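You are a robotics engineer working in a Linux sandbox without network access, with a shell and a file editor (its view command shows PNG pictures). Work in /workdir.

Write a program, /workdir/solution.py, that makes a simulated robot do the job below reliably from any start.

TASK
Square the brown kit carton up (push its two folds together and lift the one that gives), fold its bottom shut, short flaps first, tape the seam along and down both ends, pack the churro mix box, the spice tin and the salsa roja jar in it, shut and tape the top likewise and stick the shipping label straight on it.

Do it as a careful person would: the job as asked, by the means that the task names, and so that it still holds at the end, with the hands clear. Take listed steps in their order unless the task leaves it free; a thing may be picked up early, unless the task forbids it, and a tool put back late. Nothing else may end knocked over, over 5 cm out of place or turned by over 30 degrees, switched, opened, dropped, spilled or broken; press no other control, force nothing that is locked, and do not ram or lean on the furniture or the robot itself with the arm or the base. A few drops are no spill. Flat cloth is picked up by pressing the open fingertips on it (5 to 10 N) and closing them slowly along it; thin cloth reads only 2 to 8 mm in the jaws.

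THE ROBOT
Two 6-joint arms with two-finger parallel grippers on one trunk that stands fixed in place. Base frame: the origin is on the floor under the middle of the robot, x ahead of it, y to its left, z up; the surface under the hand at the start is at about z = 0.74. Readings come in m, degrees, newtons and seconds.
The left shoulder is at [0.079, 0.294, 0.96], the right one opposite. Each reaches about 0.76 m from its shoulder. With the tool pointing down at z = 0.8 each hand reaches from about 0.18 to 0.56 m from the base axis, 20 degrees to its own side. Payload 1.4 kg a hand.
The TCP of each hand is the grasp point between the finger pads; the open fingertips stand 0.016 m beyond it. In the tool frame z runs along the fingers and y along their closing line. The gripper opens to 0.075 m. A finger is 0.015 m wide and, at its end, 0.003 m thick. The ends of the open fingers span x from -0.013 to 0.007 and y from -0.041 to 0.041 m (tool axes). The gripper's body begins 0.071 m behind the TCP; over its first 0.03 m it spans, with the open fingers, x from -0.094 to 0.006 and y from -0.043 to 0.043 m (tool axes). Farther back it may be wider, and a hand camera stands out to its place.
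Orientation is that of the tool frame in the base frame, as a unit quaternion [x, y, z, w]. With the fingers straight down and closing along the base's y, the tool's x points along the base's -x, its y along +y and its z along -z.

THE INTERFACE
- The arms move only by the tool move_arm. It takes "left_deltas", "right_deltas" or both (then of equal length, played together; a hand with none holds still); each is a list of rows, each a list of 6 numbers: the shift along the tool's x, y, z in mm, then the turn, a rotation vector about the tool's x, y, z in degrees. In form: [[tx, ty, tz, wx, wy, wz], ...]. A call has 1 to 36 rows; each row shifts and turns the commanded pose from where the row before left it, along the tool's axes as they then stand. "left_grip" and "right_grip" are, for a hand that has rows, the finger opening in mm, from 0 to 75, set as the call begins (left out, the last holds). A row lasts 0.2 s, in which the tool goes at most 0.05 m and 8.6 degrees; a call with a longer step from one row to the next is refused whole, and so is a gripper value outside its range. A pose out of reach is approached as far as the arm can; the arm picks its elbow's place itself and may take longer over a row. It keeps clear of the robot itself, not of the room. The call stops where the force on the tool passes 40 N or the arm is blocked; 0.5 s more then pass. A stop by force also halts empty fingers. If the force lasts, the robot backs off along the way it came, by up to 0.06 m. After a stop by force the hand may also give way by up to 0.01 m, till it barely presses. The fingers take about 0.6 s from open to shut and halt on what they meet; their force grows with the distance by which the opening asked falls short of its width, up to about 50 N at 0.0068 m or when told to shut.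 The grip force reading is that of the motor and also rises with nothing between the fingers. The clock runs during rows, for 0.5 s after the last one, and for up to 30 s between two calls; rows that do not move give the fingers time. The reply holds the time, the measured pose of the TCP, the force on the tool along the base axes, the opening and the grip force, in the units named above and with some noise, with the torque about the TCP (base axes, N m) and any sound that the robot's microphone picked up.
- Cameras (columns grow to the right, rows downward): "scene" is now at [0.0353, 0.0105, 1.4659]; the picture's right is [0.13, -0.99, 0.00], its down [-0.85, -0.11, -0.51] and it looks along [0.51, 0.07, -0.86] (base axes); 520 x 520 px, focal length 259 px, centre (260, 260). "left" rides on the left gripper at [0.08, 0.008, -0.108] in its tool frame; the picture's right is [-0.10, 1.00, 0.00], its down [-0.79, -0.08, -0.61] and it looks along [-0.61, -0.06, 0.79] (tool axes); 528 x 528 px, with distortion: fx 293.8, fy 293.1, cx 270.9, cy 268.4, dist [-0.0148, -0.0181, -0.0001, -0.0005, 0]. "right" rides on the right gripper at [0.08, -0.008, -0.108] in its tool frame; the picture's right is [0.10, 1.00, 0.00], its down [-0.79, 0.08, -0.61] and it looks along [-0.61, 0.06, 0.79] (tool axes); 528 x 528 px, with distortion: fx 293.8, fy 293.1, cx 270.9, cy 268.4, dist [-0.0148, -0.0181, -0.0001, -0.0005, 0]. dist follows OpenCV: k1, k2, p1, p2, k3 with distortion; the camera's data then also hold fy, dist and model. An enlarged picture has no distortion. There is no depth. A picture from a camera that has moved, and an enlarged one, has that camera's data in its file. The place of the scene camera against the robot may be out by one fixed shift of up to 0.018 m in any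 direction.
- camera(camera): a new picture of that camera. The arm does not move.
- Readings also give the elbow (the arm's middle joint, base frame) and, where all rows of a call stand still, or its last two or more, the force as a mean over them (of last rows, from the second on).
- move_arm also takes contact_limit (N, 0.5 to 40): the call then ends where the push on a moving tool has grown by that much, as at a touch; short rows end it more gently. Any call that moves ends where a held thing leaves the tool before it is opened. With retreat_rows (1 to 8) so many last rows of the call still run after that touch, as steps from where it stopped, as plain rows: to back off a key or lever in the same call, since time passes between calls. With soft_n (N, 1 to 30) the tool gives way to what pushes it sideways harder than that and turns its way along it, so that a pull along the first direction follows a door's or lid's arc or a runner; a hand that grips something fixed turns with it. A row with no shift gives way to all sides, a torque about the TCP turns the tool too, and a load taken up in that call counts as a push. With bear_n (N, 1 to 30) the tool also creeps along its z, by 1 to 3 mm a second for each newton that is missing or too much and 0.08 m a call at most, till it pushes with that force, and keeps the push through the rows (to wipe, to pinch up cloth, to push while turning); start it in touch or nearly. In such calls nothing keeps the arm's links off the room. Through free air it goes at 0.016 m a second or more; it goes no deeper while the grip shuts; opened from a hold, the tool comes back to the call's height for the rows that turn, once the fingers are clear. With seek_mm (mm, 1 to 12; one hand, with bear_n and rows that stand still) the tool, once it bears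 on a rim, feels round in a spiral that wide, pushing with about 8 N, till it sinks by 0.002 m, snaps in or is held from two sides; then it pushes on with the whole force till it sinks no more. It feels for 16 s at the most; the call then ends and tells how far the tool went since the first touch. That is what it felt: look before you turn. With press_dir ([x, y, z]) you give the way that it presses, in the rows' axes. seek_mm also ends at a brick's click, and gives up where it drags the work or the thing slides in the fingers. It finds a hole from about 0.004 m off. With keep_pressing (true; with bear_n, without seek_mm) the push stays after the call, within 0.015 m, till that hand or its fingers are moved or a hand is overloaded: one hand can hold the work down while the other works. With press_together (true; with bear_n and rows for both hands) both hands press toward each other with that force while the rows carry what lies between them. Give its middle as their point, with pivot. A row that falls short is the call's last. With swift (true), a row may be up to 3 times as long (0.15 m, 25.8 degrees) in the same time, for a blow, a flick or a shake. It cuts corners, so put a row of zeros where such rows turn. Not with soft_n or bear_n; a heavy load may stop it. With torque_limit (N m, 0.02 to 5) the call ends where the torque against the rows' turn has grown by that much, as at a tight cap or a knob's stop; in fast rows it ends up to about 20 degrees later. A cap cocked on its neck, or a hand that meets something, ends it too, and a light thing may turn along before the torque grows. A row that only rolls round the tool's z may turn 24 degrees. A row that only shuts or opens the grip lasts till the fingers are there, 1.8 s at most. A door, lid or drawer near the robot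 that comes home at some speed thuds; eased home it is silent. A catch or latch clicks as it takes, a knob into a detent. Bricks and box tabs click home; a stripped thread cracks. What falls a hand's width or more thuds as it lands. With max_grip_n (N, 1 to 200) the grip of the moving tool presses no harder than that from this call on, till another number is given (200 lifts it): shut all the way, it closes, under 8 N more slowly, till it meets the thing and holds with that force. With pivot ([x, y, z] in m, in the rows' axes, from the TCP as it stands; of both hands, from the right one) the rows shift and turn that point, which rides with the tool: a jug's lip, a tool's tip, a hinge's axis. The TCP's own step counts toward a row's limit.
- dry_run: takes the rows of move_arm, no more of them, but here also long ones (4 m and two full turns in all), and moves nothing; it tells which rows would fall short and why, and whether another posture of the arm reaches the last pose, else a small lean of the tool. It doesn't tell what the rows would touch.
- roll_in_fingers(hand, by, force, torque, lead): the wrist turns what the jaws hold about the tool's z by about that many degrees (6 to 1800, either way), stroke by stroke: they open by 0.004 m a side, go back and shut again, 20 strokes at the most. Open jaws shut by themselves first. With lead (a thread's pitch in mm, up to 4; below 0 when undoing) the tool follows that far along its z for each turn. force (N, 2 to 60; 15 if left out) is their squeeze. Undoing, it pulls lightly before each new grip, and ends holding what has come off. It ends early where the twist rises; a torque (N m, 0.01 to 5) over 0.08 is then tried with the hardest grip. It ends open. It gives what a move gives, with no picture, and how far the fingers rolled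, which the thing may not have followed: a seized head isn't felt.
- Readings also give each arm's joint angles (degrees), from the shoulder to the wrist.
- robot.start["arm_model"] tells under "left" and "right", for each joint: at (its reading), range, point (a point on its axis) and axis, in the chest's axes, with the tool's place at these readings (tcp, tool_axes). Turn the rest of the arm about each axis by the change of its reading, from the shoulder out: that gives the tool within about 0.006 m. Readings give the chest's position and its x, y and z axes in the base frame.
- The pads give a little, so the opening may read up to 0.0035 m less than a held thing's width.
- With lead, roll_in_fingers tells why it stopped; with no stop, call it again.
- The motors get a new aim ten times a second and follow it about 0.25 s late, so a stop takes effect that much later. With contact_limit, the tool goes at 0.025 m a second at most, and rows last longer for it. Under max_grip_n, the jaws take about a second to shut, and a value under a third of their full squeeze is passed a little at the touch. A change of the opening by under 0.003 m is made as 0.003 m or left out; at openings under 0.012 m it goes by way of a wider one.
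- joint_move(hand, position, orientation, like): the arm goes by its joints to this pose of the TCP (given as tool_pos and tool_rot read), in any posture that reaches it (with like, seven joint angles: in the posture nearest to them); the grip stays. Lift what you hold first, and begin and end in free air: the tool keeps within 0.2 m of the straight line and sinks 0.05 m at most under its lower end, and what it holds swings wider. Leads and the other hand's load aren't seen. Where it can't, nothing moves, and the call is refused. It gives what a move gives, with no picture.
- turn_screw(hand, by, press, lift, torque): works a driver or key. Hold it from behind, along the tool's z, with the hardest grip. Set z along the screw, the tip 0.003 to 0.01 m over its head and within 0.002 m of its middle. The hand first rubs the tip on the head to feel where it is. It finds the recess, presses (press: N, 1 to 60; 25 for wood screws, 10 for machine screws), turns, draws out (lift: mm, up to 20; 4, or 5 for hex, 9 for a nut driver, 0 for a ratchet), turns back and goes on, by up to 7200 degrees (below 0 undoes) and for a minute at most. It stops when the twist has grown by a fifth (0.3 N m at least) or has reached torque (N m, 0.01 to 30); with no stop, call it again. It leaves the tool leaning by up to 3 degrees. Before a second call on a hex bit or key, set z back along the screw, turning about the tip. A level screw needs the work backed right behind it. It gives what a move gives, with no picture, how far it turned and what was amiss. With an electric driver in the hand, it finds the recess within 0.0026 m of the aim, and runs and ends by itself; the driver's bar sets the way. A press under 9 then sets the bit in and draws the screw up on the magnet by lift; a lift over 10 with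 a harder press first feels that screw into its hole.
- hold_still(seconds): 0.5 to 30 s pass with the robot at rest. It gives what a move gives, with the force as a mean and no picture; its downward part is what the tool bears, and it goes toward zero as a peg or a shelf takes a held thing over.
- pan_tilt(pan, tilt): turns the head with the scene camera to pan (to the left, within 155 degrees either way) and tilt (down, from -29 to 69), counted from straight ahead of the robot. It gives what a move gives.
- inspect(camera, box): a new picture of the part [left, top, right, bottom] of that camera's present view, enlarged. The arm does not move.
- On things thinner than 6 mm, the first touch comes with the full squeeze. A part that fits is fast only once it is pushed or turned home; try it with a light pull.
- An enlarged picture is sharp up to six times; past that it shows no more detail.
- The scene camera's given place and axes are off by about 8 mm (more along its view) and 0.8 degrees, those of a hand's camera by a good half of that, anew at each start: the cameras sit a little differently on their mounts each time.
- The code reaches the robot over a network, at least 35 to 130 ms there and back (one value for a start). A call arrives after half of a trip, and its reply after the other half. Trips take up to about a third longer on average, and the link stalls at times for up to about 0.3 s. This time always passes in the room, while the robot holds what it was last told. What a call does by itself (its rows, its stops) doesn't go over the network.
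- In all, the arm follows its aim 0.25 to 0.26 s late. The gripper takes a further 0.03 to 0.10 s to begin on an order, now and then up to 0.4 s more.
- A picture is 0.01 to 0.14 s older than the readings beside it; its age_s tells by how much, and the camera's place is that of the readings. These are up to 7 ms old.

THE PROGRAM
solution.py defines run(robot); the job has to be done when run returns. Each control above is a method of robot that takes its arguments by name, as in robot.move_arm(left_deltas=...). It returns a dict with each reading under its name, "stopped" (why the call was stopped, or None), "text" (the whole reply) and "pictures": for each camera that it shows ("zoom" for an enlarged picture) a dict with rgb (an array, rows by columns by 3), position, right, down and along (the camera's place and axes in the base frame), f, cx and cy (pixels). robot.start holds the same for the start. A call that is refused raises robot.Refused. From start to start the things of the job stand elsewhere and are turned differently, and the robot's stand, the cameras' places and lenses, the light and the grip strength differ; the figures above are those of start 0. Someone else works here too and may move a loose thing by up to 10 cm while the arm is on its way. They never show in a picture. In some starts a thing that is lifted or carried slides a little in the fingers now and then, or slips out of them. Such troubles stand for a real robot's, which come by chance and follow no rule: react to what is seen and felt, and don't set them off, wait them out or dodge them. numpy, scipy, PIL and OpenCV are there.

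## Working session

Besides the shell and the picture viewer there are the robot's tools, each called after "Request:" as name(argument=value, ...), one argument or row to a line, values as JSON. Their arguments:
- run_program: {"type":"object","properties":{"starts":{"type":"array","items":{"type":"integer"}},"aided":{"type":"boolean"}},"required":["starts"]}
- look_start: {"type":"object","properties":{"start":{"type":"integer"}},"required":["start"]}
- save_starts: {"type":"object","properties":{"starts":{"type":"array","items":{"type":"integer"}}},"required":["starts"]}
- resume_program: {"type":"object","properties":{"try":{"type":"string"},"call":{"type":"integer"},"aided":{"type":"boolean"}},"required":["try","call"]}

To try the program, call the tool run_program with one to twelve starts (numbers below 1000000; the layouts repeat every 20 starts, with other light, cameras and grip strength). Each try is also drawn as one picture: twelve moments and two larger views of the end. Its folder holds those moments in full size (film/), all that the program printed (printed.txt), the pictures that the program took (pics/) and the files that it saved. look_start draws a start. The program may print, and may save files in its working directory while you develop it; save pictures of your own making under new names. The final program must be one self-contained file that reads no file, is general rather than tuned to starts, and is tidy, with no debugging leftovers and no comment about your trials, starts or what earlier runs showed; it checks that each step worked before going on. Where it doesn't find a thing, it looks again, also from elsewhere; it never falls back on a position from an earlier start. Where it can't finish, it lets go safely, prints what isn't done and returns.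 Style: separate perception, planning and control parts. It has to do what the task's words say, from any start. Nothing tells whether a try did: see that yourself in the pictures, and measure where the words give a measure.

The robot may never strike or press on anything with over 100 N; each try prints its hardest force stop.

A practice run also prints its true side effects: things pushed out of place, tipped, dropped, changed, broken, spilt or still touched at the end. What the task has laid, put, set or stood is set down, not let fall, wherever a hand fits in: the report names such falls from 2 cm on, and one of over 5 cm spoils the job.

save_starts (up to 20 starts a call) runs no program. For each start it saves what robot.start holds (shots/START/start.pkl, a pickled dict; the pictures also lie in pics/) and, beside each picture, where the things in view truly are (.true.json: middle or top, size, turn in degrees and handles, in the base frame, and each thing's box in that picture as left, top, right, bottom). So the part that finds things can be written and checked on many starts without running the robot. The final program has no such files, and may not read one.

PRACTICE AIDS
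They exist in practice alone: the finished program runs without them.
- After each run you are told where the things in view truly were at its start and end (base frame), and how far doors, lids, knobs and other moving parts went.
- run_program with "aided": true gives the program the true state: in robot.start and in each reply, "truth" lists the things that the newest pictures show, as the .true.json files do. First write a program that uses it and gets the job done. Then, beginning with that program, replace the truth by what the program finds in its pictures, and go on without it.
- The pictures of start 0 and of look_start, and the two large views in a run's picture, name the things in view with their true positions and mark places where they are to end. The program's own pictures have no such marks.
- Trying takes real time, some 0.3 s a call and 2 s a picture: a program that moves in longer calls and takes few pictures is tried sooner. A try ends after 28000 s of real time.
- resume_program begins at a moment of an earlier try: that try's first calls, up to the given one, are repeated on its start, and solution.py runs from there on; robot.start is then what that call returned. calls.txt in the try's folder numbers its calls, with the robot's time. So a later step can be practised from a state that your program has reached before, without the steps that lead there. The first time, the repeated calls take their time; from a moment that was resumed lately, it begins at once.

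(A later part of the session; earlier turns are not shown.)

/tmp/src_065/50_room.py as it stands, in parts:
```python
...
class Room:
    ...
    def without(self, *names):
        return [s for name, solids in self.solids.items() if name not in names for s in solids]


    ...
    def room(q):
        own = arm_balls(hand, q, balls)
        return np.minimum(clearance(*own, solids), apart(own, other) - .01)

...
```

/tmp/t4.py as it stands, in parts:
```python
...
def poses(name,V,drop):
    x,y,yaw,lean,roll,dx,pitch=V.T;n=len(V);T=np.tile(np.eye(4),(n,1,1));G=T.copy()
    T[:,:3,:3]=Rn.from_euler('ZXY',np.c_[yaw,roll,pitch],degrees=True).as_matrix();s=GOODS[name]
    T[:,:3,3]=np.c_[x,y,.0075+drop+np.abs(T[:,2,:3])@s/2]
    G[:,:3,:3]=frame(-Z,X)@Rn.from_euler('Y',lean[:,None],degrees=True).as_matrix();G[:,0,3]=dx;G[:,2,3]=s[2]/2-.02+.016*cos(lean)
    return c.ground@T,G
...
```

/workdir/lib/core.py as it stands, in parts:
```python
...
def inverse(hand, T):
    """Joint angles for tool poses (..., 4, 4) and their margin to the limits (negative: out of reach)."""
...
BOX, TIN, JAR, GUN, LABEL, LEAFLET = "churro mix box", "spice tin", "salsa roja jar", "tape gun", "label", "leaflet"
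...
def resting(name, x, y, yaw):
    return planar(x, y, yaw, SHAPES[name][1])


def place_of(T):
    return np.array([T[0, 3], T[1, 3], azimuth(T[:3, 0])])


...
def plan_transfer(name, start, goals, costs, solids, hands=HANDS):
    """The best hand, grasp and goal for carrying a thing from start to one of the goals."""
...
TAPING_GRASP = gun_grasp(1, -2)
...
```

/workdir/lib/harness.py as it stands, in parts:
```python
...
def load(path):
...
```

```bash
cd /workdir; cat src/60_rig.py
```

```text
# ======================================================================================
# Control: the robot, moved in true (calibrated) poses
# ======================================================================================

ROW_TIME, ROW_SHIFT, ROW_TURN, ROWS_A_CALL = .2, .048, 8.2, 36
SAGGING = .061  # an arm that ends its rows much farther than this below its command counts as blocked


class Stopped(Failure):
    """The robot ended a move early."""


class Load:
    """What a hand carries: its name, its pose in the tool frame, its weight and where that acts."""

    def __init__(self, name, T, weight=0., middle=(0, 0, 0)):
        self.name, self.T, self.weight, self.middle = name, T, weight, apply(T, middle)


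class Rig:
    def __init__(self, robot, room):
        self.robot, self.room, self.calibration = robot, room, Calibration()
        self.reply, self.read_poses, self.readings, self.widths = {}, {}, {}, {}
        self.read(robot.start)
        self.commanded = dict(self.read_poses)
        self.aims = {hand: Aim(self.tool(hand)) for hand in HANDS}
        self.shares = dict.fromkeys(HANDS, 1.)  # of the aims' forces
        self.openings = dict(self.widths)
        self.loads = {hand: None for hand in HANDS}
        self.routes = {hand: [] for hand in HANDS}
        self.scene = robot.start["pictures"]["scene"]

    def read(self, reply):
        self.reply = reply
        for hand in HANDS:
            self.read_poses[hand] = pose(reply[hand + "_tool_pos"], Rotation.from_quat(reply[hand + "_tool_rot"]).as_matrix())
            self.readings[hand] = np.delete(reply[hand + "_joint angles"], 2)
            exact = inverse(hand, self.read_poses[hand])[0]
            if np.abs(exact - self.readings[hand]).max() < .5:
                self.readings[hand] = exact
            self.widths[hand] = reply[hand + "_gripper_width"]

    def angles(self, hand):
        return self.readings[hand] + self.calibration.offsets[hand]

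    def tool(self, hand):
        return forward(hand, self.angles(hand))

    def balls(self, hand, width=None):
        load = self.loads[hand]
        carried = thing_balls(load.name, load.T) if load else NO_BALLS
        return np.vstack([hand_balls(self.widths[hand] if width is None else width), carried])

    def body(self, hand):
        return arm_balls(hand, self.angles(hand), self.balls(hand))

    def recalibrate(self, calibration):
        self.calibration = calibration
        self.aims = {hand: Aim(self.tool(hand)) for hand in HANDS}

    def command_for(self, hand, q, aim=None, share=1.):
        """The pose to command so that the arm comes to rest at the true angles q, with a share of the aim's force."""
        ahead = q - self.calibration.offsets[hand]
        if self.loads[hand]:
            ahead = ahead + give(hand, q, self.loads[hand].middle, self.loads[hand].weight * Z)
        if aim is not None and aim.force.any():
            ahead = ahead + share * straining(hand, q, aim.at, aim.force)[0]
        return forward(hand, np.clip(ahead, LIMITS[:, 0] + .5, LIMITS[:, 1] - .5))

    def rows(self, hand, poses):
        steps = [inv(a) @ b for a, b in zip([self.commanded[hand], *poses], poses)]
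        return [np.r_[1000 * step[:3, 3], rotation_vector(step[:3, :3])].tolist() for step in steps]

    def send(self, commands, openings=None, tries=2, **options):
        """Plays equally long lists of commanded poses, one per row; it goes on where an arm has only stuck for a moment."""
        for first in range(0, max(len(poses) for poses in commands.values()), ROWS_A_CALL):
            call = dict(options)
            for hand, poses in commands.items():
                poses = poses[first:first + ROWS_A_CALL]
                call[hand + "_deltas"], self.commanded[hand] = self.rows(hand, poses), poses[-1]
                if first == 0 and hand in (openings or {}):
                    self.openings[hand] = openings[hand]
                    call[hand + "_grip"] = 1000 * float(openings[hand])
            self.read(self.robot.move_arm(**call))
            stop = self.reply["stopped"]
            if stop:
                held, self.commanded = self.commanded, dict(self.read_poses)
                blocked = re.search(r"row (\d+) \((\w+) hand.*blocked", stop)
                if blocked and tries and blocked[2] in commands:
                    hand, rest = blocked[2], {hand: poses[first + int(blocked[1]) - 1:] for hand, poses in commands.items()}
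                    if gap(self.commanded[hand], rest[hand][0])[0] < .06:
                        rest.setdefault(OTHER[hand], [held[OTHER[hand]]] * len(rest[hand]))
                        return self.send(self.paced(rest), None, tries - 1, **options)
                self.halt()

    def halt(self):
        self.commanded, self.aims = dict(self.read_poses), {hand: Aim(self.tool(hand)) for hand in HANDS}
        raise Stopped(self.reply["stopped"])

    def sags(self, hand, T):
        return self.loads[hand] and gap(self.command_for(hand, inverse(hand, T)[0]), T)[0] > SAGGING

    def drive(self, commands, openings=None, **options):
        """Plays the commands as rows, but goes by the joints where an arm comes to hover with a load that makes it sag."""
        for hand, poses in list(commands.items()):
            if not self.aims[hand].force.any() and self.sags(hand, self.aims[hand].T):
                first = max([k + 1 for k, T in enumerate(poses[:-1]) if not self.sags(hand, T)], default=0)
                if first:
                    self.send({hand: poses[:first]}, **options)
                for T in commands.pop(hand)[first:]:
                    if not self.restate(hand, T):
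                        self.send(self.paced({hand: [T]}))
        if commands:
            self.send(commands, openings, **options)

    def crowded(self, commands, openings):
        """Whether the robot would cut the rows short because a commanded arm meets the other one or the trunk."""
        bodies = [arm_balls(hand, inverse(hand, np.array(commands.get(hand, [self.commanded[hand]])))[0],
                            hand_balls(max(self.widths[hand], openings.get(hand, 0)))) for hand in HANDS]
        if apart(*bodies).min() > .03 and all(clearance(*body, PLATFORM).min() > .008 for body in bodies):
            return False
        rows = {hand + "_deltas": self.rows(hand, poses[::-1 - len(poses) // 12][::-1]) for hand, poses in commands.items()}
        return "would meet" in self.robot.dry_run(**rows)["text"]

    def along(self, paths, share, speed, turning):
        """The commands, row by row, that take the hands through their aims with a share of the forces."""
        commands = {hand: [] for hand in paths}
        last, aims = dict(self.commanded), dict(self.aims)

        def command(hand, aim):
            return self.command_for(hand, reaching(hand, aim.T), aim, share)

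        for k in range(max(len(path) for path in paths.values())):
            goals = {hand: path[min(k, len(path) - 1)] for hand, path in paths.items()}
            ends = {hand: command(hand, aim) for hand, aim in goals.items()}
            spans = np.array([gap(last[hand], ends[hand]) for hand in paths]).max(0)
            count = max(1, int(np.ceil((spans / [speed, turning]).max() / ROW_TIME - .1)))
            for hand in paths:
                drift = inv(command(hand, aims[hand])) @ last[hand]
                for t in np.arange(1, count + 1) / count:
                    commands[hand].append(command(hand, aims[hand].toward(goals[hand], t)) @ between(drift, np.eye(4), t))
            last.update(ends)
            aims.update(goals)
        return commands

    def stroke(self, paths, speed=.12, turning=35, openings=None, wait=0., heedless=False, **options):
        """Takes the hands through their lists of aims or poses, in step and in straight lines; with less force where they crowd."""
        paths = {hand: [a if isinstance(a, Aim) else Aim(a) for a in path] for hand, path in paths.items()}
        pressing = {hand: [aim] for hand, aim in self.aims.items() if aim.force.any()}
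        for share in (1, .88, .76, .64, .5):
            commands = self.along(paths if share == 1 else {**pressing, **paths}, share, speed, turning)
            if heedless or not self.crowded(commands, openings or {}):
                break
        else:
            raise Failure("the robot is in its own way")
        self.aims.update({hand: path[-1] for hand, path in paths.items()})
        self.shares.update(dict.fromkeys(commands, share))
        rest = round(wait / ROW_TIME)
        self.drive(self.paced({hand: poses + poses[-1:] * rest for hand, poses in commands.items()}), openings, **options)

    def relax(self):
        """Ends all pressing, and reckons anew from where the hands then are."""
        self.stroke({hand: [self.tool(hand)] for hand in HANDS}, heedless=True)
        for hand in HANDS:
            if gap(self.tool(hand), self.aims[hand].T)[0] > .012:
                self.commanded[hand], self.aims[hand] = self.command_for(hand, self.angles(hand)), Aim(self.tool(hand))

    def paced(self, commands, factor=1):
        """Splits the rows that are too long."""
        result = {hand: [] for hand in commands}
        last = dict(self.commanded)
        for poses in zip(*commands.values()):
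            spans = np.array([gap(last[hand], T) for hand, T in zip(commands, poses)]).max(0)
            count = int((spans / [ROW_SHIFT, ROW_TURN]).max() / factor) + 1
            for hand, T in zip(commands, poses):
                result[hand] += [between(last[hand], T, (k + 1) / count) for k in range(count)]
                last[hand] = T
        return result

    def grip(self, openings, wait=.4, **options):
        self.send({hand: [self.commanded[hand]] * max(1, round(wait / ROW_TIME)) for hand in openings}, openings, **options)

    def pause(self, seconds):
        while seconds > .4:
            self.read(self.robot.hold_still(seconds=min(seconds, 30.)))
            seconds -= 30

    def travel(self, goals, openings=None):
        """Brings the hands to their poses through free air, together where they can."""
        changes = {hand: width for hand, width in (openings or {}).items() if abs(width - self.openings[hand]) > .001}
        if changes:
            self.grip(changes, .2, max_grip_n=200)
        solids = self.room.without()
        balls = {hand: self.balls(hand, changes.get(hand)) for hand in HANDS}
        targets = {hand: reaching(hand, T) for hand, T in goals.items()}
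        for order in itertools.permutations(goals):
            at, routes = {hand: self.angles(hand) for hand in HANDS}, {}
            try:
                for hand in order:
                    other = arm_balls(OTHER[hand], at[OTHER[hand]], balls[OTHER[hand]])
                    routes[hand] = find_route(hand, at[hand], targets[hand], balls[hand], solids, other, self.routes[hand])
                    at[hand] = targets[hand]
                break
            except Failure:
                if order[-1] == next(iter(goals)):
                    raise
        self.routes.update(routes)
        pace = 1 if any(self.loads[hand] for hand in goals) else 2
        rows = {hand: self.timed(hand, route, pace) for hand, route in routes.items()}
        if len(rows) == 2:
            first, second = order
            for delay in range(len(rows[first]) + 1):
                timing = {first: rows[first], second: rows[second][:1] * delay + rows[second]}
                count = max(len(q) for q in timing.values())
                timing = {hand: np.array(q + q[-1:] * (count - len(q))) for hand, q in timing.items()}
                if apart(*(arm_balls(hand, timing[hand], balls[hand]) for hand in HANDS)).min() > .03:
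                    break
            rows = timing
        commands = {hand: [self.command_for(hand, q) for q in angles[1:]] for hand, angles in rows.items()}
        self.aims.update({hand: Aim(T) for hand, T in goals.items()})
        self.drive(self.paced(commands, pace), **({"swift": True} if pace > 1 else {}))
        for hand, T in goals.items():
            if (np.array(gap(self.tool(hand), T)) > np.array([.007, 2.5]) * (2 if self.loads[hand] else 1)).any():
                self.restate(hand, self.commanded[hand])
            if (np.array(gap(self.tool(hand), T)) > [.025, 10]).any():
                raise Failure(f"the {hand} hand does not arrive")

    def restate(self, hand, T):
        """Gives the commanded pose outright, if the robot takes it; rows only add to it, and it is lost at every stop."""
        try:
            self.read(self.robot.joint_move(hand=hand, position=T[:3, 3].tolist(), like=list(self.reply[hand + "_joint angles"]),
                                            orientation=Rotation.from_matrix(T[:3, :3]).as_quat().tolist()))
        except self.robot.Refused:
            return False
        self.commanded[hand] = T
        if self.reply["stopped"]:
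            self.halt()
        return True

    @staticmethod
    def timed(hand, route, pace):
        """The joint angles at each row of a route, slower around its corners."""
        rows = [route[0]]
        for a, b in zip(route, route[1:]):
            tools = forward(hand, np.linspace(a, b, 9))
            span = max((np.array(gap(p, q)) / [ROW_SHIFT, ROW_TURN]).max() for p, q in zip(tools, tools[1:])) * 8.3
            steps = np.ones(int(span / pace) + 1 + (pace > 1))
            steps[[0, -1]] = 1 / pace
            rows += [a + (b - a) * t for t in np.cumsum(steps) / steps.sum()]
        return rows

    def settle(self, *hands, within=.002):
        """Moves hands that stand in free air by what they still lack to their aims."""
        commands = {}
        for hand in hands:
            lack = self.aims[hand].T @ inv(self.tool(hand))
            distance, angle = gap(self.aims[hand].T, self.tool(hand))
            if distance > within or angle > 1.5:
                commands[hand] = [lack @ self.commanded[hand]]
        if commands:
            self.send(self.paced(commands))

    def holds(self, hand):
        """Whether the jaws are still as far apart as their load keeps them."""
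        load = self.loads[hand]
        return load is not None and (load.name == LABEL or abs(self.widths[hand] - gripped_width(load.name, load.T[1, :3])) < .007)

    def idle(self, hand):
        return self.loads[hand] is None and not self.aims[hand].force.any()

    def lag(self, hand):
        """From where the aimed point of the tool is to where it should be."""
        aim = self.aims[hand]
        return apply(aim.T, aim.at) - apply(self.tool(hand), aim.at)

    def exerted(self, hand):
        """The force that the aimed point of the tool exerts, judged by the yielding of the joints."""
        aim, q = self.aims[hand], self.angles(hand)
        share = self.shares[hand] * straining(hand, q, aim.at, aim.force)[1]
        return share * aim.force + np.linalg.solve(compliance(hand, q, aim.at), self.lag(hand))

    def lift_off(self, hand, height=.04):
        """Ends a downward press where the hand has come to be, so that it drags nothing along."""
        here = shifted(self.aims[hand].T, -self.lag(hand) * [1, 1, 0])
        self.stroke({hand: [here, raised(hand, here, height)]}, speed=.15)

    def heard(self, sound):
        return any(sound in line.partition("heard:")[2] for line in self.reply["text"].splitlines())

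    def force_for(self, hand, shift):
        """The force that takes the aimed point of the tool most of this way against a steady resistance."""
        return np.linalg.solve(compliance(hand, self.angles(hand), self.aims[hand].at) + .001 * np.eye(3), shift)

    def face_table(self):
        """Turns the head, where the scene camera rides on it, to the middle of the table."""
        if "head pan, tilt" in self.robot.start:
            self.read(self.robot.pan_tilt(pan=-15, tilt=57))
            self.scene = self.robot.camera(camera="scene")["pictures"]["scene"]

    def view(self, camera, around=None, bare=()):
        """A new view; the scene camera's is enlarged to the given points. What a bare hand holds is not masked."""
        if around is None:
            picture = self.robot.camera(camera=camera)["pictures"][camera]
        else:
            whole = View("scene", self.scene, picture_pose(self.scene) @ self.calibration.errors["scene"])
            uv, size = whole.project(around), np.array(whole.rgb.shape[1::-1])
            low, high = np.clip(uv.min(0), 0, size - 60), np.clip(uv.max(0), 60, size)
            picture = self.robot.inspect(camera="scene", box=[int(c) for c in (*low, *high)])["pictures"]["zoom"]
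        view = View(camera, picture, picture_pose(picture))
        view.readings = dict(self.readings)
        view.mount = view.T if camera == "scene" else inv(self.read_poses[camera]) @ view.T
        view.T = self.calibration.camera_pose(view)
        for hand in HANDS:
            view.hide(*(arm_balls(hand, self.angles(hand), hand_balls(self.widths[hand])) if hand in bare else self.body(hand)))
        if camera == "scene" and np.linalg.norm(view.T[:2, 3]) > .2:
            view.hide(np.linspace([0, 0, .6], [0, 0, 1.45], 30), np.full(30, .035))
            view.hide(np.array([[.03, y, 1.47] for y in (-.05, 0, .05)]), np.full(3, .06))
        return view
```

```bash
cd /workdir; sed -n 278,292p src/80_job.py; echo ------; awk -F'[][ ]' '$2>=474 && $2<=505' runs/065_start28/log.txt | cut -c1-200 | head -40; W=200 ./tt 065 28 474 492
```

```text
        rig, other, (along, across) = self.rig, OTHER[hand], self.carton.lid[:3, :2].T
        flap, inward, last = np.equal(LONG, LONG[hand == LEFT]), unit(pushes[0] * [1, 1, 0]), len(poses) - 1
        least = 5.5 if self.carton.long[flap][0] < 5 else 2.5
        rig.stroke({hand: poses[:1], **({other: [backing]} if backing else {})})
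        origin, sway, farther, force, steps = rig.lag(other), np.zeros(3), 0., (least + .5) * pushes[1], [1]
        while len(steps) < 19:
            k = steps[-1]
            paths = {hand: [Aim(shifted(leaning_into(poses[k], pushes[k], .009), sway + farther * inward), force)]}
            if backing:
                paths[other] = [Aim(backing.T, backing.force - np.clip(force @ pushes[k] * pushes[k] @ across, -BACKING, BACKING) * across)]
            self.note_carton(self.carton.but(long=np.maximum(self.carton.long, flap * SPRUNG * PLOUGHING[k] / 90)))
            rig.stroke(paths, speed=.1)
            swayed = bool(backing) * (origin - rig.lag(other)) @ across * across
            lag, sway = rig.lag(hand) + swayed - sway, swayed
            arrived = k == last and lag @ (inward - Z) < .016
------
[474 825s]  label at [-5 -41 -91] [[0.411, -0.244, 0.845], -168.0, 0]
[474 825s] DONE 9 sticking the label on
[478 829s]  confirm tape  True [348 -727 29] [-0 1 0]
[485 836s]  confirm tape  found [346 -729 30] [-4 -0 1]
[487 841s]  confirm tape  True [349 -728 29] [-1 1 0]
[494 847s]  confirm tape  found [347 -730 30] [-4 -1 0]
[496 852s]  confirm tape  True [350 -729 29] [-1 0 -1]
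[503 858s]  confirm tape  found [348 -730 30] [-4 -0 0]
[503 858s] FAIL _run_code/whole/return_gun/carry the tape gun could not be picked up
[505 862s]  see whole/recover 0.67 on its sh [446 -239 -77] c88 [90 90 90 90] err [-3 -3 -0] c88 [90 90 90 90]
476 take/travel/grip R lag[-1 1 -2] F[-0 0 0] w75 | [524 -219 792] -77 90 c88 [90 90 90 90]  
477 take/travel/drive R lag[0 -1 3] F[-8 -5 -0] w75 | [524 -219 792] -77 90 c88 [90 90 90 90]  
479 take/drive R lag[2 -1 15] F[-3 -3 4] w75 | [524 -219 792] -77 90 c88 [90 90 90 90]  
480 carry/take/grip R lag[2 -1 15] F[-3 -3 4] w75 | [524 -219 792] -77 90 c88 [90 90 90 90]  
481 take/drive R lag[2 -1 -3] F[5 2 -1] w75 | [524 -219 792] -77 90 c88 [90 90 90 90]  
482 rest/travel/drive R lag[-0 2 -1] F[4 1 3] w75 | [524 -219 792] -77 90 c88 [90 90 90 90]  
486 take/travel/drive R lag[1 1 1] F[-6 -5 -1] w75 | [524 -219 792] -77 90 c88 [90 90 90 90]  
488 take/drive R lag[4 -0 16] F[4 1 4] w75 | [524 -219 792] -77 90 c88 [90 90 90 90]  
489 carry/take/grip R lag[4 -1 16] F[-0 -1 4] w75 | [524 -219 792] -77 90 c88 [90 90 90 90]  
490 take/drive R lag[1 -0 -3] F[5 3 -0] w75 | [524 -219 792] -77 90 c88 [90 90 90 90]  
491 rest/travel/drive R lag[1 2 -2] F[-1 -0 -2] w75 | [524 -219 792] -77 90 c88 [90 90 90 90]  
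```

```bash
cd /workdir; cat src/52_handling.py; sed -n 1,150p src/20_things.py; ls runs/065_start28 | head -30; ls runs/065_start28/film
```

```text
# ======================================================================================
# Planning: looking, picking and placing
# ======================================================================================

EYE, SIGHT = np.array([.08, 0, -.108]), unit([-.27, 0, 1])  # the hand camera and its freest line of sight
APPROACH = .07
FROM_HANDLE = np.array([-.025, 0, 0])  # a fallen gun is taken this much farther from its side plate
WEIGHTS = {BOX: 1.4, TIN: .7, JAR: 1.4, GUN: 4.5, LABEL: 0}
SQUEEZES = {BOX: 12, TIN: 12, JAR: 15, GUN: 200}


def look_poses(hand, target, solids, count, other=None):
    """Poses on the hand's own side, clear of the other arm, from which it sees the target, with the wrist set most differently."""
    random = np.random.default_rng(0)
    sights = unit(random.normal(0, .5, (1200, 3)) * [1, 1, 0] - Z)
    poses = np.array([placed(frame(sight, heading(random.uniform(0, 360))) @ frame(SIGHT, X).T, EYE,
                             target - random.uniform(.32, .45) * sight) for sight in sights])
    poses = poses[SIDE[hand] * (poses[:, 1, 3] - target[1]) > 0]
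    poses = poses[merit(hand, poses[:, None], hand_balls(OPEN), solids, .04) > .9]
    if other and len(poses):
        poses = poses[apart(arm_balls(hand, inverse(hand, poses)[0], hand_balls(OPEN)), other) > .05]
    if len(poses) < count:
        raise Failure(f"the {hand} hand finds no place to look from")
    wrists = inverse(hand, poses)[0][:, 3:] * [1, 1, .6]
    chosen = [np.linalg.norm(wrists - wrists.mean(0), axis=1).argmin()]
    while len(chosen) < count:
        chosen.append(np.linalg.norm(wrists[:, None] - wrists[chosen], axis=-1).min(1).argmax())
    return poses[sorted(chosen, key=lambda k: wrists[k, 2])]


def gun_grasp(side, lean, roll=0):
    """A grasp on the gun's handle; side 1 has the hand's camera toward the roller."""
    return pose([.045, 0, -.004], rot(X, roll) @ rot(Y, -lean) @ frame(-Z, side * X))


def grasps(name):
    """Tool poses on a thing, in its frame, and how much each is disliked."""
    if name == GUN:
        choices = [(gun_grasp(side, lean, roll), abs(lean) / 150 + abs(roll) / 25)
                   for side in (-1, 1) for lean in range(-20, 61, 10) for roll in (0, -8, 8, -16, 16)]
    else:
        height = .023 - GOODS[name][2] / 2
        choices = [(pose(height * Z, frame(-Z, heading(yaw)) @ rot(X, roll) @ rot(Y, lean)), abs(lean) / 150 + abs(roll) / 25)
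                   for yaw in range(0, 360, 20 if name == JAR else 180) for roll in ((0,) if name == JAR else (-10, 0, 10))
                   for lean in (-45, -30, -15, 0, 12, 24)]
    return np.array([grasp for grasp, _ in choices]), np.array([dislike for _, dislike in choices])


def handling(hand, poses, grips, solids):
    """The merit (poses, grips) of taking or leaving a thing at each pose with each grasp."""
    at = (poses[:, None] @ grips).reshape(-1, 4, 4)
    strokes = np.stack([at, at @ pose(-APPROACH * Z), pose(.04 * Z) @ at], 1)
    return merit(hand, strokes, hand_balls(OPEN), solids, .012).reshape(len(poses), len(grips))


def effort(goals, start, turning=1 / 300):
    """A cost for carrying a thing from its start to each goal."""
    turns = wrap(np.degrees(np.arctan2(goals[:, 1, 0], goals[:, 0, 0])) - azimuth(start[:3, 0]))
    return 2 * np.linalg.norm(goals[:, :3, 3] - start[:3, 3], axis=1) + turning * np.abs(turns)


def plan_transfer(name, start, goals, costs, solids, hands=HANDS):
    """The best hand, grasp and goal for carrying a thing from start to one of the goals."""
    grips, dislikes = grasps(name)
    quarters = quarters_rolled(start)
    grips = pose(FROM_HANDLE * (name == GUN and quarters != 0), rot(X, -90 * quarters)) @ grips
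    picks = {hand: handling(hand, start[None], grips, solids)[0] for hand in hands}
    order, best, plan = np.argsort(costs)[:500], -np.inf, None
    for first, hand in itertools.product(range(0, len(order), 25), hands):
        some = order[first:first + 25]
        usable = np.flatnonzero((picks[hand] > 0) & (picks[hand] - dislikes - costs[some[0]] > best))
        if len(usable):
            merits = np.minimum(handling(hand, goals[some], grips[usable], solids), picks[hand][usable])
            scores = np.where(merits > 0, merits - dislikes[usable] - costs[some, None], -np.inf)
            goal, grip = np.unravel_index(scores.argmax(), scores.shape)
            if scores.max() > best:
                best, plan = scores.max(), (hand, grips[usable[grip]], goals[some[goal]])
    if plan is None:
        raise Failure(f"no way to carry the {name}")
    return plan


def balls_at(name, poses):
    balls = thing_balls(name, np.eye(4))
    return balls[:, :3] @ np.swapaxes(poses[..., :3, :3], -1, -2) + poses[..., None, :3, 3], balls[:, 3]


def free_places(name, near, table, solids, swept, reach=.4):
    """Poses on the table at which a thing is clear of the obstacles and of all that will pass."""
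    front, left, right = table
    step, yaws = {GUN: (.04, range(0, 360, 15)), JAR: (.015, [0])}.get(name, (.02, range(0, 360, 30)))
    poses = np.array([resting(name, x, y, yaw) for x in np.arange(front + .04, .68, step) for y in np.arange(left - .04, right, -step)
                      if np.hypot(x - near[0], y - near[1]) < reach for yaw in yaws])
    middles, radii = balls_at(name, poses)
    keep = ((middles[..., :2] - radii[:, None] > [front + .01, right + .01]) & (middles[..., 1:2] + radii[:, None] < left - .01)).all((1, 2))
    keep[keep] = swept.distance(middles[keep], radii) > .012
    keep[keep] = clearance(middles[keep], radii, solids) > .015
    return poses[keep]


class Swept:
    """What will pass over the table: the arms on their strokes (hand, poses, opening), and the carton."""

    def __init__(self, strokes=(), cartons=()):
        self.strokes, self.cartons = list(strokes), list(cartons)

    def __add__(self, other):
        return Swept(self.strokes + other.strokes, self.cartons + other.cartons)

    @staticmethod
    def cells(points):
        return np.round((points[..., :2] - GRID[0, 0, :2]) / GRID_STEP).astype(int)

    def arms(self, wider=0.):
        return [arm_balls(hand, inverse(hand, np.array(poses))[0], hand_balls(width + wider)) for hand, poses, width in self.strokes]

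    def distance(self, middles, radii):
        """How far a thing of these balls (..., n, 3) lies from all that passes lower than its top."""
        top, free = (middles[..., 2] + radii).max(initial=TABLE) + .01, np.ones(GRID.shape[:2], np.uint8)
        for passing, sizes in self.arms(.03):
            sections = sizes ** 2 - np.maximum(passing[..., 2] - top, 0) ** 2
            for (i, j), section in zip(self.cells(passing[sections > 0]), sections[sections > 0]):
                cv2.circle(free, (int(j), int(i)), int(np.sqrt(section) / GRID_STEP + .5), 0, -1)
        for carton in self.cartons:
            cv2.fillConvexPoly(free, cv2.convexHull(self.cells(carton.faces().reshape(-1, 3))[:, ::-1].astype(np.int32)), 0)
        cells = np.clip(self.cells(middles), 0, np.array(free.shape) - 1)
        return (cv2.distanceTransform(free, cv2.DIST_L2, 5)[cells[..., 0], cells[..., 1]] * GRID_STEP - radii).min(-1)

    def room(self, name, poses):
        """The distance of a thing at each of these poses (..., 4, 4)."""
        return self.distance(*balls_at(name, poses))

    def hits(self, name, T):
        return (Swept(cartons=self.cartons).room(name, T) < .004
                or any(clearance(*balls, thing_solids(name, T)).min() < .003 for balls in self.arms()))


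# ======================================================================================
# The things of the job
# ======================================================================================

TABLE = .74

# Carton frame: origin in the middle, x along the seam, y toward the top flaps, z toward the back wall.
LENGTH, BREADTH, BOARD, FLAP = .22, .15, .0037, .075
LONG_HINGE, SHORT_HINGE = .0507, .047
END = LENGTH / 2 + BOARD
FLANK = BREADTH / 2 + BOARD
LID = LONG_HINGE + BOARD
WALLS = "front", "right", "back", "left"


def carton_panels(corner=90., folds=None):
    """Outer faces (n, 4, 3) of the four walls, then the flaps; folds maps (end, wall) to a flap's angle."""
    slant = BREADTH / 2 * np.array([cos(corner), 0, sin(corner)])
    posts = [-LENGTH / 2 * X - slant, LENGTH / 2 * X - slant, LENGTH / 2 * X + slant, -LENGTH / 2 * X + slant]
    walls, flaps = [], []
    for k, wall in enumerate(WALLS):
        along = unit(posts[(k + 1) % 4] - posts[k])
        out = np.cross(Y, along)
        a, b = posts[k], posts[(k + 1) % 4]
        hinge = (SHORT_HINGE if k % 2 else LONG_HINGE) * Y
        walls.append(np.array([a - hinge, b - hinge, b + hinge, a + hinge]) + BOARD * out)
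        a, b = a + .0035 * along, b - .0035 * along
        for end in (-1, 1):
            angle = (folds or {}).get((end, wall), 0)
            reach = FLAP * (end * Y * cos(angle) - out * sin(angle))
            face = BOARD * (out * cos(angle) + end * Y * sin(angle))
            flaps.append(np.array([a, b, b + reach, a + reach]) + end * hinge + face)
    return np.array(walls + flaps)


FLAT = 2.  # the corner angle of the carton as it is delivered
LYING, ON_FLAPS, ON_BOTTOM = "lying", "on its open flaps", "on its shut bottom"
SHORT, LONG = ("left", "right"), ("front", "back")


class Carton:
    """The carton on the table. Lying, its place is that of its front wall; standing, end 1 is whichever is up.

    short and long are the angles of the flaps at end 1, base is that of all flaps at the other end.
    """

    def __init__(self, place, stance=LYING, corner=90., short=0., long=0., base=0.):
        self.place, self.stance, self.corner = np.array(place, float), stance, corner
        self.short, self.long = np.broadcast_to(short, 2), np.broadcast_to(long, 2)
        self.base = 90. if stance == ON_BOTTOM else base
        self.loose = self.base < 45 and self.long.min() < 45
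        self.ground = planar(*place, TABLE)  # x along the seam, to the robot's right
        if stance == LYING:
            self.T = self.ground @ pose(BOARD * Z + BREADTH / 2 * np.array([cos(corner), 0, sin(corner)]))
        else:
            self.T = self.ground @ pose((LID if stance == ON_BOTTOM else LONG_HINGE + FLAP) * Z, rot(X, 90))
        self.lid = planar(*place, self.T[2, 3] + LONG_HINGE)

    def but(self, **changes):
        state = {name: getattr(self, name) for name in ("place", "stance", "corner", "short", "long", "base")}
        return Carton(**{**state, **changes})

    def faces(self):
        folds = {(1, wall): angle for wall, angle in zip(SHORT + LONG, (*self.short, *self.long))}
        folds.update({(-1, wall): self.base for wall in WALLS})
        return apply(self.T, carton_panels(self.corner, folds))

    def off(self, place):
        """How far it is from a place; a degree counts as two millimetres."""
        return np.linalg.norm((self.place - place) * [1, 1, .002])


def block(size, middle=(0, 0, 0)):
    """The faces of a box."""
    faces = [(0, 1, 3, 2), (4, 5, 7, 6), (0, 1, 5, 4), (2, 3, 7, 6), (0, 2, 6, 4), (1, 3, 7, 5)]
    return (CORNERS * size / 2 + middle)[np.array(faces)]


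def drum(radius, height, middle=(0, 0, 0), sides=16):
    """An upright cylinder made of rectangles."""
    rim = np.array([radius * heading(360 * k / sides) for k in range(sides)]) + middle
    a, b, up = rim, np.roll(rim, -1, 0), height / 2 * Z
    lid = np.stack([a, b, np.roll(a, sides // 2, 0), np.roll(b, sides // 2, 0)], 1)[:sides // 2] + up
    return np.concatenate([np.stack([a - up, b - up, b + up, a + up], 1), lid])


BOX, TIN, JAR, GUN, LABEL, LEAFLET = "churro mix box", "spice tin", "salsa roja jar", "tape gun", "label", "leaflet"
GOODS = {BOX: np.array([.105, .052, .038]), TIN: np.array([.08, .05, .032]), JAR: np.array([.054, .054, .041])}

# Gun frame: origin in the middle of the handle, x toward the roller, y toward the roll's side.
ROLLER, ROLLER_RADIUS = np.array([.235, -.035, 0]), .012
HANDLE, ROLL = np.array([.12, .022, .034]), np.array([.132, .026, 0])
HUB, HUB_RADIUS = ROLL + .025 * Z, .036  # the red disc in the roll

# Label frame: y along the long side; the end at -y overhangs the feeder.
LABEL_SIZE = np.array([.076, .114, 0])
FEEDER_SIZE, FEEDER_MIDDLE = np.array([.12, .118, .075]), np.array([0, .026, -.0375])

LEAFLET_SIZE, LEAFLET_LEAN = (.42, .3), 15

# What each thing looks like (faces in its own frame), and the height of that frame when it rests.
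SHAPES = {
    BOX: (block(GOODS[BOX] - .0015), TABLE + .019),
    TIN: (block(GOODS[TIN] - [.002, .002, .005]), TABLE + .016),
    JAR: (drum(.0265, .037, .001 * Z), TABLE + .0205),
    GUN: (np.concatenate([block(np.array([.128, .021, .03]), .007 * X), drum(HUB_RADIUS, 0, HUB)[16:]]), TABLE + .029),
    LABEL: (block(LABEL_SIZE)[4:5], TABLE + .075),
}


def resting(name, x, y, yaw):
    return planar(x, y, yaw, SHAPES[name][1])


def place_of(T):
    return np.array([T[0, 3], T[1, 3], azimuth(T[:3, 0])])


def gripped_width(name, closing=Y):
    return (HANDLE if name == GUN else GOODS[name])[np.abs(closing).argmax()] - .001


def symmetries(name):
    return np.array([planar(0, 0, yaw, 0) for yaw in range(0, 360, {JAR: 30, GUN: 360}.get(name, 180))])


# A lie is a thing's pose counted from its resting pose at the same place.
HULLS = {GUN: np.concatenate([block(HANDLE), drum(.055, .058, ROLL), block([.024, .024, .05], ROLLER)]).reshape(-1, 3),
         **{name: CORNERS * size / 2 for name, size in GOODS.items()}}
FLAT_LIE = np.eye(4)


def tipped(name, roll, pitch=0.):
    """The lie of a thing on the table that is rolled about its x, and pitched."""
    R = rot(Y, -pitch) @ rot(X, roll)
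    return pose((TABLE - SHAPES[name][1] - (HULLS[name] @ R[2]).min()) * Z, R)


def fallen_lies(name):
    return [tipped(name, *angles) for angles in ([(180, 0), (-90, 21), (90, 7)] if name == GUN else [(90, 0)])]


def lie_of(name, T):
    return inv(resting(name, *place_of(T))) @ T


def quarters_rolled(T):
    return round(np.degrees(np.arctan2(T[2, 1], T[2, 2])) / 90)
calls.txt
ck_0.pkl
ck_1.pkl
ck_2.pkl
ck_3.pkl
ck_4.pkl
ck_5.pkl
ck_6.pkl
ck_7.pkl
ck_8.pkl
ck_9.pkl
film
film.png
log.txt
pics
printed.txt
snap_223.png
snap_426.png
snap_475.png
solution.py
trace.txt
view_004.pkl
view_005.pkl
view_006.pkl
view_008.pkl
view_009.pkl
view_011.pkl
view_012.pkl
view_014.pkl
view_015.pkl
00_0s.png
01_69s.png
02_93s.png
03_135s.png
04_193s.png
05_275s.png
06_342s.png
07_484s.png
08_670s.png
09_887s.png
10_985s.png
11_1100s.png
```

```bash
cd /workdir; cat dev/vw.py; grep -n "tape " runs/065_start28/log.txt | head -20 | cut -c1-160; grep -E "take_gun|put" runs/065_start28/trace.txt | cut -c1-130 | head -40
```

```text
"""python dev/vw.py RUN START n n n ... -> m.png"""
import sys;sys.path.insert(0,'/workdir/lib')
from harness import *
ims=[]
for a in sys.argv[1:]:
    r,s,n=a.split(':');v=get_view(f'/workdir/runs/{int(r):03d}_start{s}/view_{int(n):03d}.pkl');im=cv2.resize(v.rgb[...,::-1],(400,400));cv2.putText(im,a,(4,16),0,.5,(0,255,255),1);ims.append(im)
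c=min(len(ims),3 if len(ims)!=4 else 2)
while len(ims)%c: ims.append(ims[0]*0)
cv2.imwrite('/workdir/m.png',np.vstack([np.hstack(ims[i:i+c]) for i in range(0,len(ims),c)]))
4:[21 24s]  confirm tape  True [370 -632 1] [-6 0 1]
21:[85 178s]  confirm tape  True [376 -633 0] [-0 -1 0]
22:[95 190s]  confirm tape  True [342 -720 30] [1 2 -0]
34:[172 314s]  confirm tape  True [334 -724 30] [-7 -2 0]
52:[221 396s]  confirm tape  True [338 -726 30] [-6 -1 0]
86:[379 660s]  confirm tape  True [338 -726 30] [-6 -1 0]
104:[424 741s]  confirm tape  True [341 -729 29] [-7 -1 0]
115:[478 829s]  confirm tape  True [348 -727 29] [-0 1 0]
116:[485 836s]  confirm tape  found [346 -729 30] [-4 -0 1]
117:[487 841s]  confirm tape  True [349 -728 29] [-1 1 0]
118:[494 847s]  confirm tape  found [347 -730 30] [-4 -1 0]
119:[496 852s]  confirm tape  True [350 -729 29] [-1 0 -1]
120:[503 858s]  confirm tape  found [348 -730 30] [-4 -0 0]
121:[503 858s] FAIL _run_code/whole/return_gun/carry the tape gun could not be picked up
123:[507 865s]  confirm tape  True [351 -729 29] [-1 1 -1]
124:[514 871s]  confirm tape  found [348 -731 30] [-5 -1 0]
125:[516 876s]  confirm tape  True [352 -729 29] [-1 1 -1]
126:[523 882s]  confirm tape  found [350 -731 31] [-4 -1 1]
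127:[525 888s]  confirm tape  True [353 -729 30] [-1 1 -0]
128:[532 894s]  confirm tape  found [351 -731 31] [-4 -0 1]
28 66s put/travel/drive L lag[-0 2 2] F[0 0 -1] w50 | [515 -250 742] -91 0 c2 [0 -0 0 0]  
29 67s put/stroke/drive L lag[-1 1 2] F[-0 0 -0] w50 | [515 -250 742] -91 0 c2 [0 -0 0 0]  
30 68s put/stroke/drive L lag[-1 1 0] F[1 0 -0] w50 | [515 -250 742] -91 0 c2 [0 -0 0 0]  
31 69s carry/put/grip L lag[-1 1 0] F[-1 0 1] w75 | [515 -250 742] -91 0 c2 [0 -0 0 0]  
32 70s put/stroke/drive L lag[-1 -1 -2] F[-0 1 -0] w75 | [515 -250 742] -91 0 c2 [0 -0 0 0]  
39 85s put/travel/drive L lag[-1 0 -1] F[1 2 -1] w52 | [515 -250 742] -91 0 c2 [0 -0 0 0]  
40 86s put/stroke/drive L lag[-0 1 2] F[0 -0 -0] w52 | [515 -250 742] -91 0 c2 [0 -0 0 0]  
41 87s put/stroke/drive L lag[1 0 -0] F[1 1 -3] w52 | [515 -250 742] -91 0 c2 [0 -0 0 0]  
42 88s carry/put/grip L lag[0 1 -0] F[-1 -0 0] w75 | [515 -250 742] -91 0 c2 [0 -0 0 0]  
43 89s put/stroke/drive L lag[-1 -1 -2] F[-0 1 -3] w75 | [515 -250 742] -91 0 c2 [0 -0 0 0]  
50 103s put/travel/drive L lag[-1 1 2] F[1 2 0] w51 | [515 -250 742] -91 0 c2 [0 -0 0 0]  
51 104s put/stroke/drive L lag[-1 1 3] F[1 -0 -1] w51 | [515 -250 742] -91 0 c2 [0 -0 0 0]  
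52 105s put/stroke/drive L lag[-1 -3 -3] F[0 1 -1] w51 | [515 -250 742] -91 0 c2 [0 -0 0 0]  
53 107s carry/put/grip L lag[-2 -2 -2] F[-0 -1 0] w75 | [515 -250 742] -91 0 c2 [0 -0 0 0]  
54 108s put/stroke/drive L lag[-1 4 0] F[1 6 -2] w75 | [515 -250 742] -91 0 c2 [0 -0 0 0]  
90 185s put/travel/drive R lag[-1 -1 4] F[-1 -0 -5] w22 | [293 -107 866] -80 90 c88 [1 -0 1 0]  
91 186s put/stroke/drive R lag[0 -0 6] F[1 0 -3] w22 | [293 -107 866] -80 90 c88 [1 -0 1 0]  
92 187s put/stroke/drive R lag[1 -2 2] F[6 2 0] w22 | [293 -107 866] -80 90 c88 [1 -0 1 0]  
93 189s carry/put/grip R lag[0 -1 2] F[-1 -0 0] w74 | [293 -107 866] -80 90 c88 [1 -0 1 0]  
94 190s put/stroke/drive R lag[-1 -2 -3] F[-5 -1 -2] w74 | [293 -107 866] -80 90 c88 [1 -0 1 0]  
174 317s take_gun/take/grip L lag[4 -7 -6] F[1 -2 16] w53 R lag[-0 -0 0] F[0 2 0] w22 | [360 -139 866] -89 90 c89 [90 95 90 93]  
216 392s put/travel/drive R lag[-0 0 3] F[-8 -5 -4] w22 | [360 -139 866] -89 90 c89 [90 95 90 93]  
217 393s put/stroke/drive R lag[3 4 10] F[1 1 -1] w22 | [360 -139 866] -89 90 c89 [90 95 90 93]  
218 394s put/stroke/drive R lag[3 4 4] F[0 -1 2] w22 | [360 -139 866] -89 90 c89 [90 95 90 93]  
219 395s seal/put/grip R lag[1 0 2] F[-1 -1 0] w75 | [360 -139 866] -89 90 c89 [90 95 90 93]  
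220 396s put/stroke/drive R lag[-0 -0 -3] F[-2 -0 -1] w75 | [360 -139 866] -89 90 c89 [90 95 90 93]  
381 664s take_gun/take/grip L lag[4 -4 -8] F[2 1 17] w51 R lag[1 3 2] F[-0 1 0] w22 | [521 -132 792] -88 90 c88 [90 90 90 90]  
419 736s put/travel/drive R lag[2 1 2] F[3 2 -5] w22 | [521 -133 792] -88 90 c88 [90 90 90 90] heard: snap 
420 738s put/stroke/drive R lag[3 6 11] F[-3 -2 -2] w22 | [521 -133 792] -88 90 c88 [90 90 90 90]  
421 739s put/stroke/drive R lag[5 5 4] F[7 4 1] w22 | [521 -133 792] -88 90 c88 [90 90 90 90]  
422 740s seal/put/grip R lag[4 3 4] F[1 -0 0] w74 | [521 -133 792] -88 90 c88 [90 90 90 90]  
423 741s put/stroke/drive R lag[-0 2 -4] F[1 0 -1] w74 | [521 -133 792] -88 90 c88 [90 90 90 90]  
```

```bash
cd /workdir; python dev/vw.py 65:28:478 65:28:487 65:28:172 65:28:379; cat > /tmp/a.py <<'E'
import sys;sys.path.insert(0,'/workdir/lib')
from harness import *
job,_,_=pickle.load(open('runs/065_start28/ck_9.pkl','rb'))
home=job.homes[GUN]
print(place_of(home),place_of(job.poses[GUN]))
shifts = np.array(list(itertools.product((-.012, 0, .012), (-.012, 0, .012), (-6, 0, 6))))
goals = [resting(GUN, *(place_of(home) + shift)) for shift in shifts]
hand,grasp,goal=plan_transfer(GUN,job.poses[GUN],np.array(goals),np.abs(shifts)@[15,15,.03],job.room.without(GUN),[RIGHT])
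print(grasp.round(3),place_of(goal))
print(inverse(RIGHT,job.poses[GUN]@grasp), inverse(RIGHT,job.poses[GUN]@TAPING_GRASP))
print(job.table)
print({k:[ (T[:3,3].round(3),h) for T,h in v] for k,v in job.room.solids.items() if k in (GUN,LEAFLET,'table')})
E
python /tmp/a.py; grep -n "def thing_solids" -A28 src/50_room.py; grep -n "def hand_balls" -B22 -A22 src/50_room.py
```

```text
[ 0.376 -0.633  0.436] [ 0.341 -0.729 29.41 ]
[[-1.     0.     0.     0.045]
 [ 0.     0.99  -0.139  0.   ]
 [ 0.    -0.139 -0.99  -0.004]
 [ 0.     0.     0.     1.   ]] [ 0.376 -0.633  0.436]
(array([-46.414,  62.563,  59.363,  50.315,  91.953, -75.957]), np.float64(33.601767188610914)) (array([-55.982,  68.804,  46.092,  65.264,  91.994,  94.611]), np.float64(20.33152430573348))
(np.float64(0.2600000000000001), np.float64(0.2400000000000011), np.float64(-0.95))
{'table': [(array([ 0.7  , -0.1  ,  0.682]), array([0.55, 1.1 , 0.05]))], 'leaflet': [(array([ 0.745, -0.361,  0.877]), array([0.21, 0.03, 0.15]))], 'tape gun': [(array([ 0.341, -0.729,  0.769]), array([0.06 , 0.011, 0.017])), (array([ 0.444, -0.641,  0.769]), array([0.05 , 0.05 , 0.029])), (array([ 0.534, -0.643,  0.769]), array([0.037, 0.03 , 0.029])), (array([ 0.384, -0.682,  0.745]), array([0.035, 0.025, 0.005]))]}
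44:def thing_solids(name, T):
45-    if name == GUN:
46-        return [solid(T, HANDLE), solid(T, [.1, .1, .058], ROLL), solid(T, [.075, .06, .058], [.21, -.02, 0]),
47-                solid(T, [.07, .05, .01], [.06, .02, -.024])]
48-    if name == LABEL:
49-        return [solid(T, LABEL_SIZE + [0, 0, .004])]
50-    return [solid(T, GOODS[name])]
51-
52-
53-def thing_balls(name, T):
54-    """A thing as balls, in the frame in which it has the pose T."""
55-    if name == GUN:
56-        balls = [(x, 0, 0, .017) for x in (-.045, -.015, .015, .045)]
57-        balls += [(*(ROLL + .03 * heading(a)), .028) for a in range(0, 360, 45)]
58-        balls += [(*(p + z * Z), .012) for p in (ROLLER, (.215, -.01, 0), (.195, -.02, 0)) for z in (-.017, 0, .017)]
59-    else:
60-        size = LABEL_SIZE + .004 if name == LABEL else GOODS[name]
61-        radius = size.min() / 2
62-        balls = [(*((size / 2 - radius) * [x, y, 0]), radius) for x in (-1, 0, 1) for y in (-1, 0, 1)]
63-    balls = np.array(balls)
64-    return np.c_[apply(T, balls[:, :3]), balls[:, 3]]
65-
66-
67-def clearance(middles, radii, solids):
68-    """The least distance between balls (..., n, 3) and obstacles."""
69-    least = np.full(middles.shape[:-2], 1.)
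70-    for T, half in solids:
71-        over = np.abs((middles - T[:3, 3]) @ T[:3, :3]) - half
72-        distance = np.sqrt((np.maximum(over, 0) ** 2).sum(-1)) + np.minimum(over.max(-1), 0)
```

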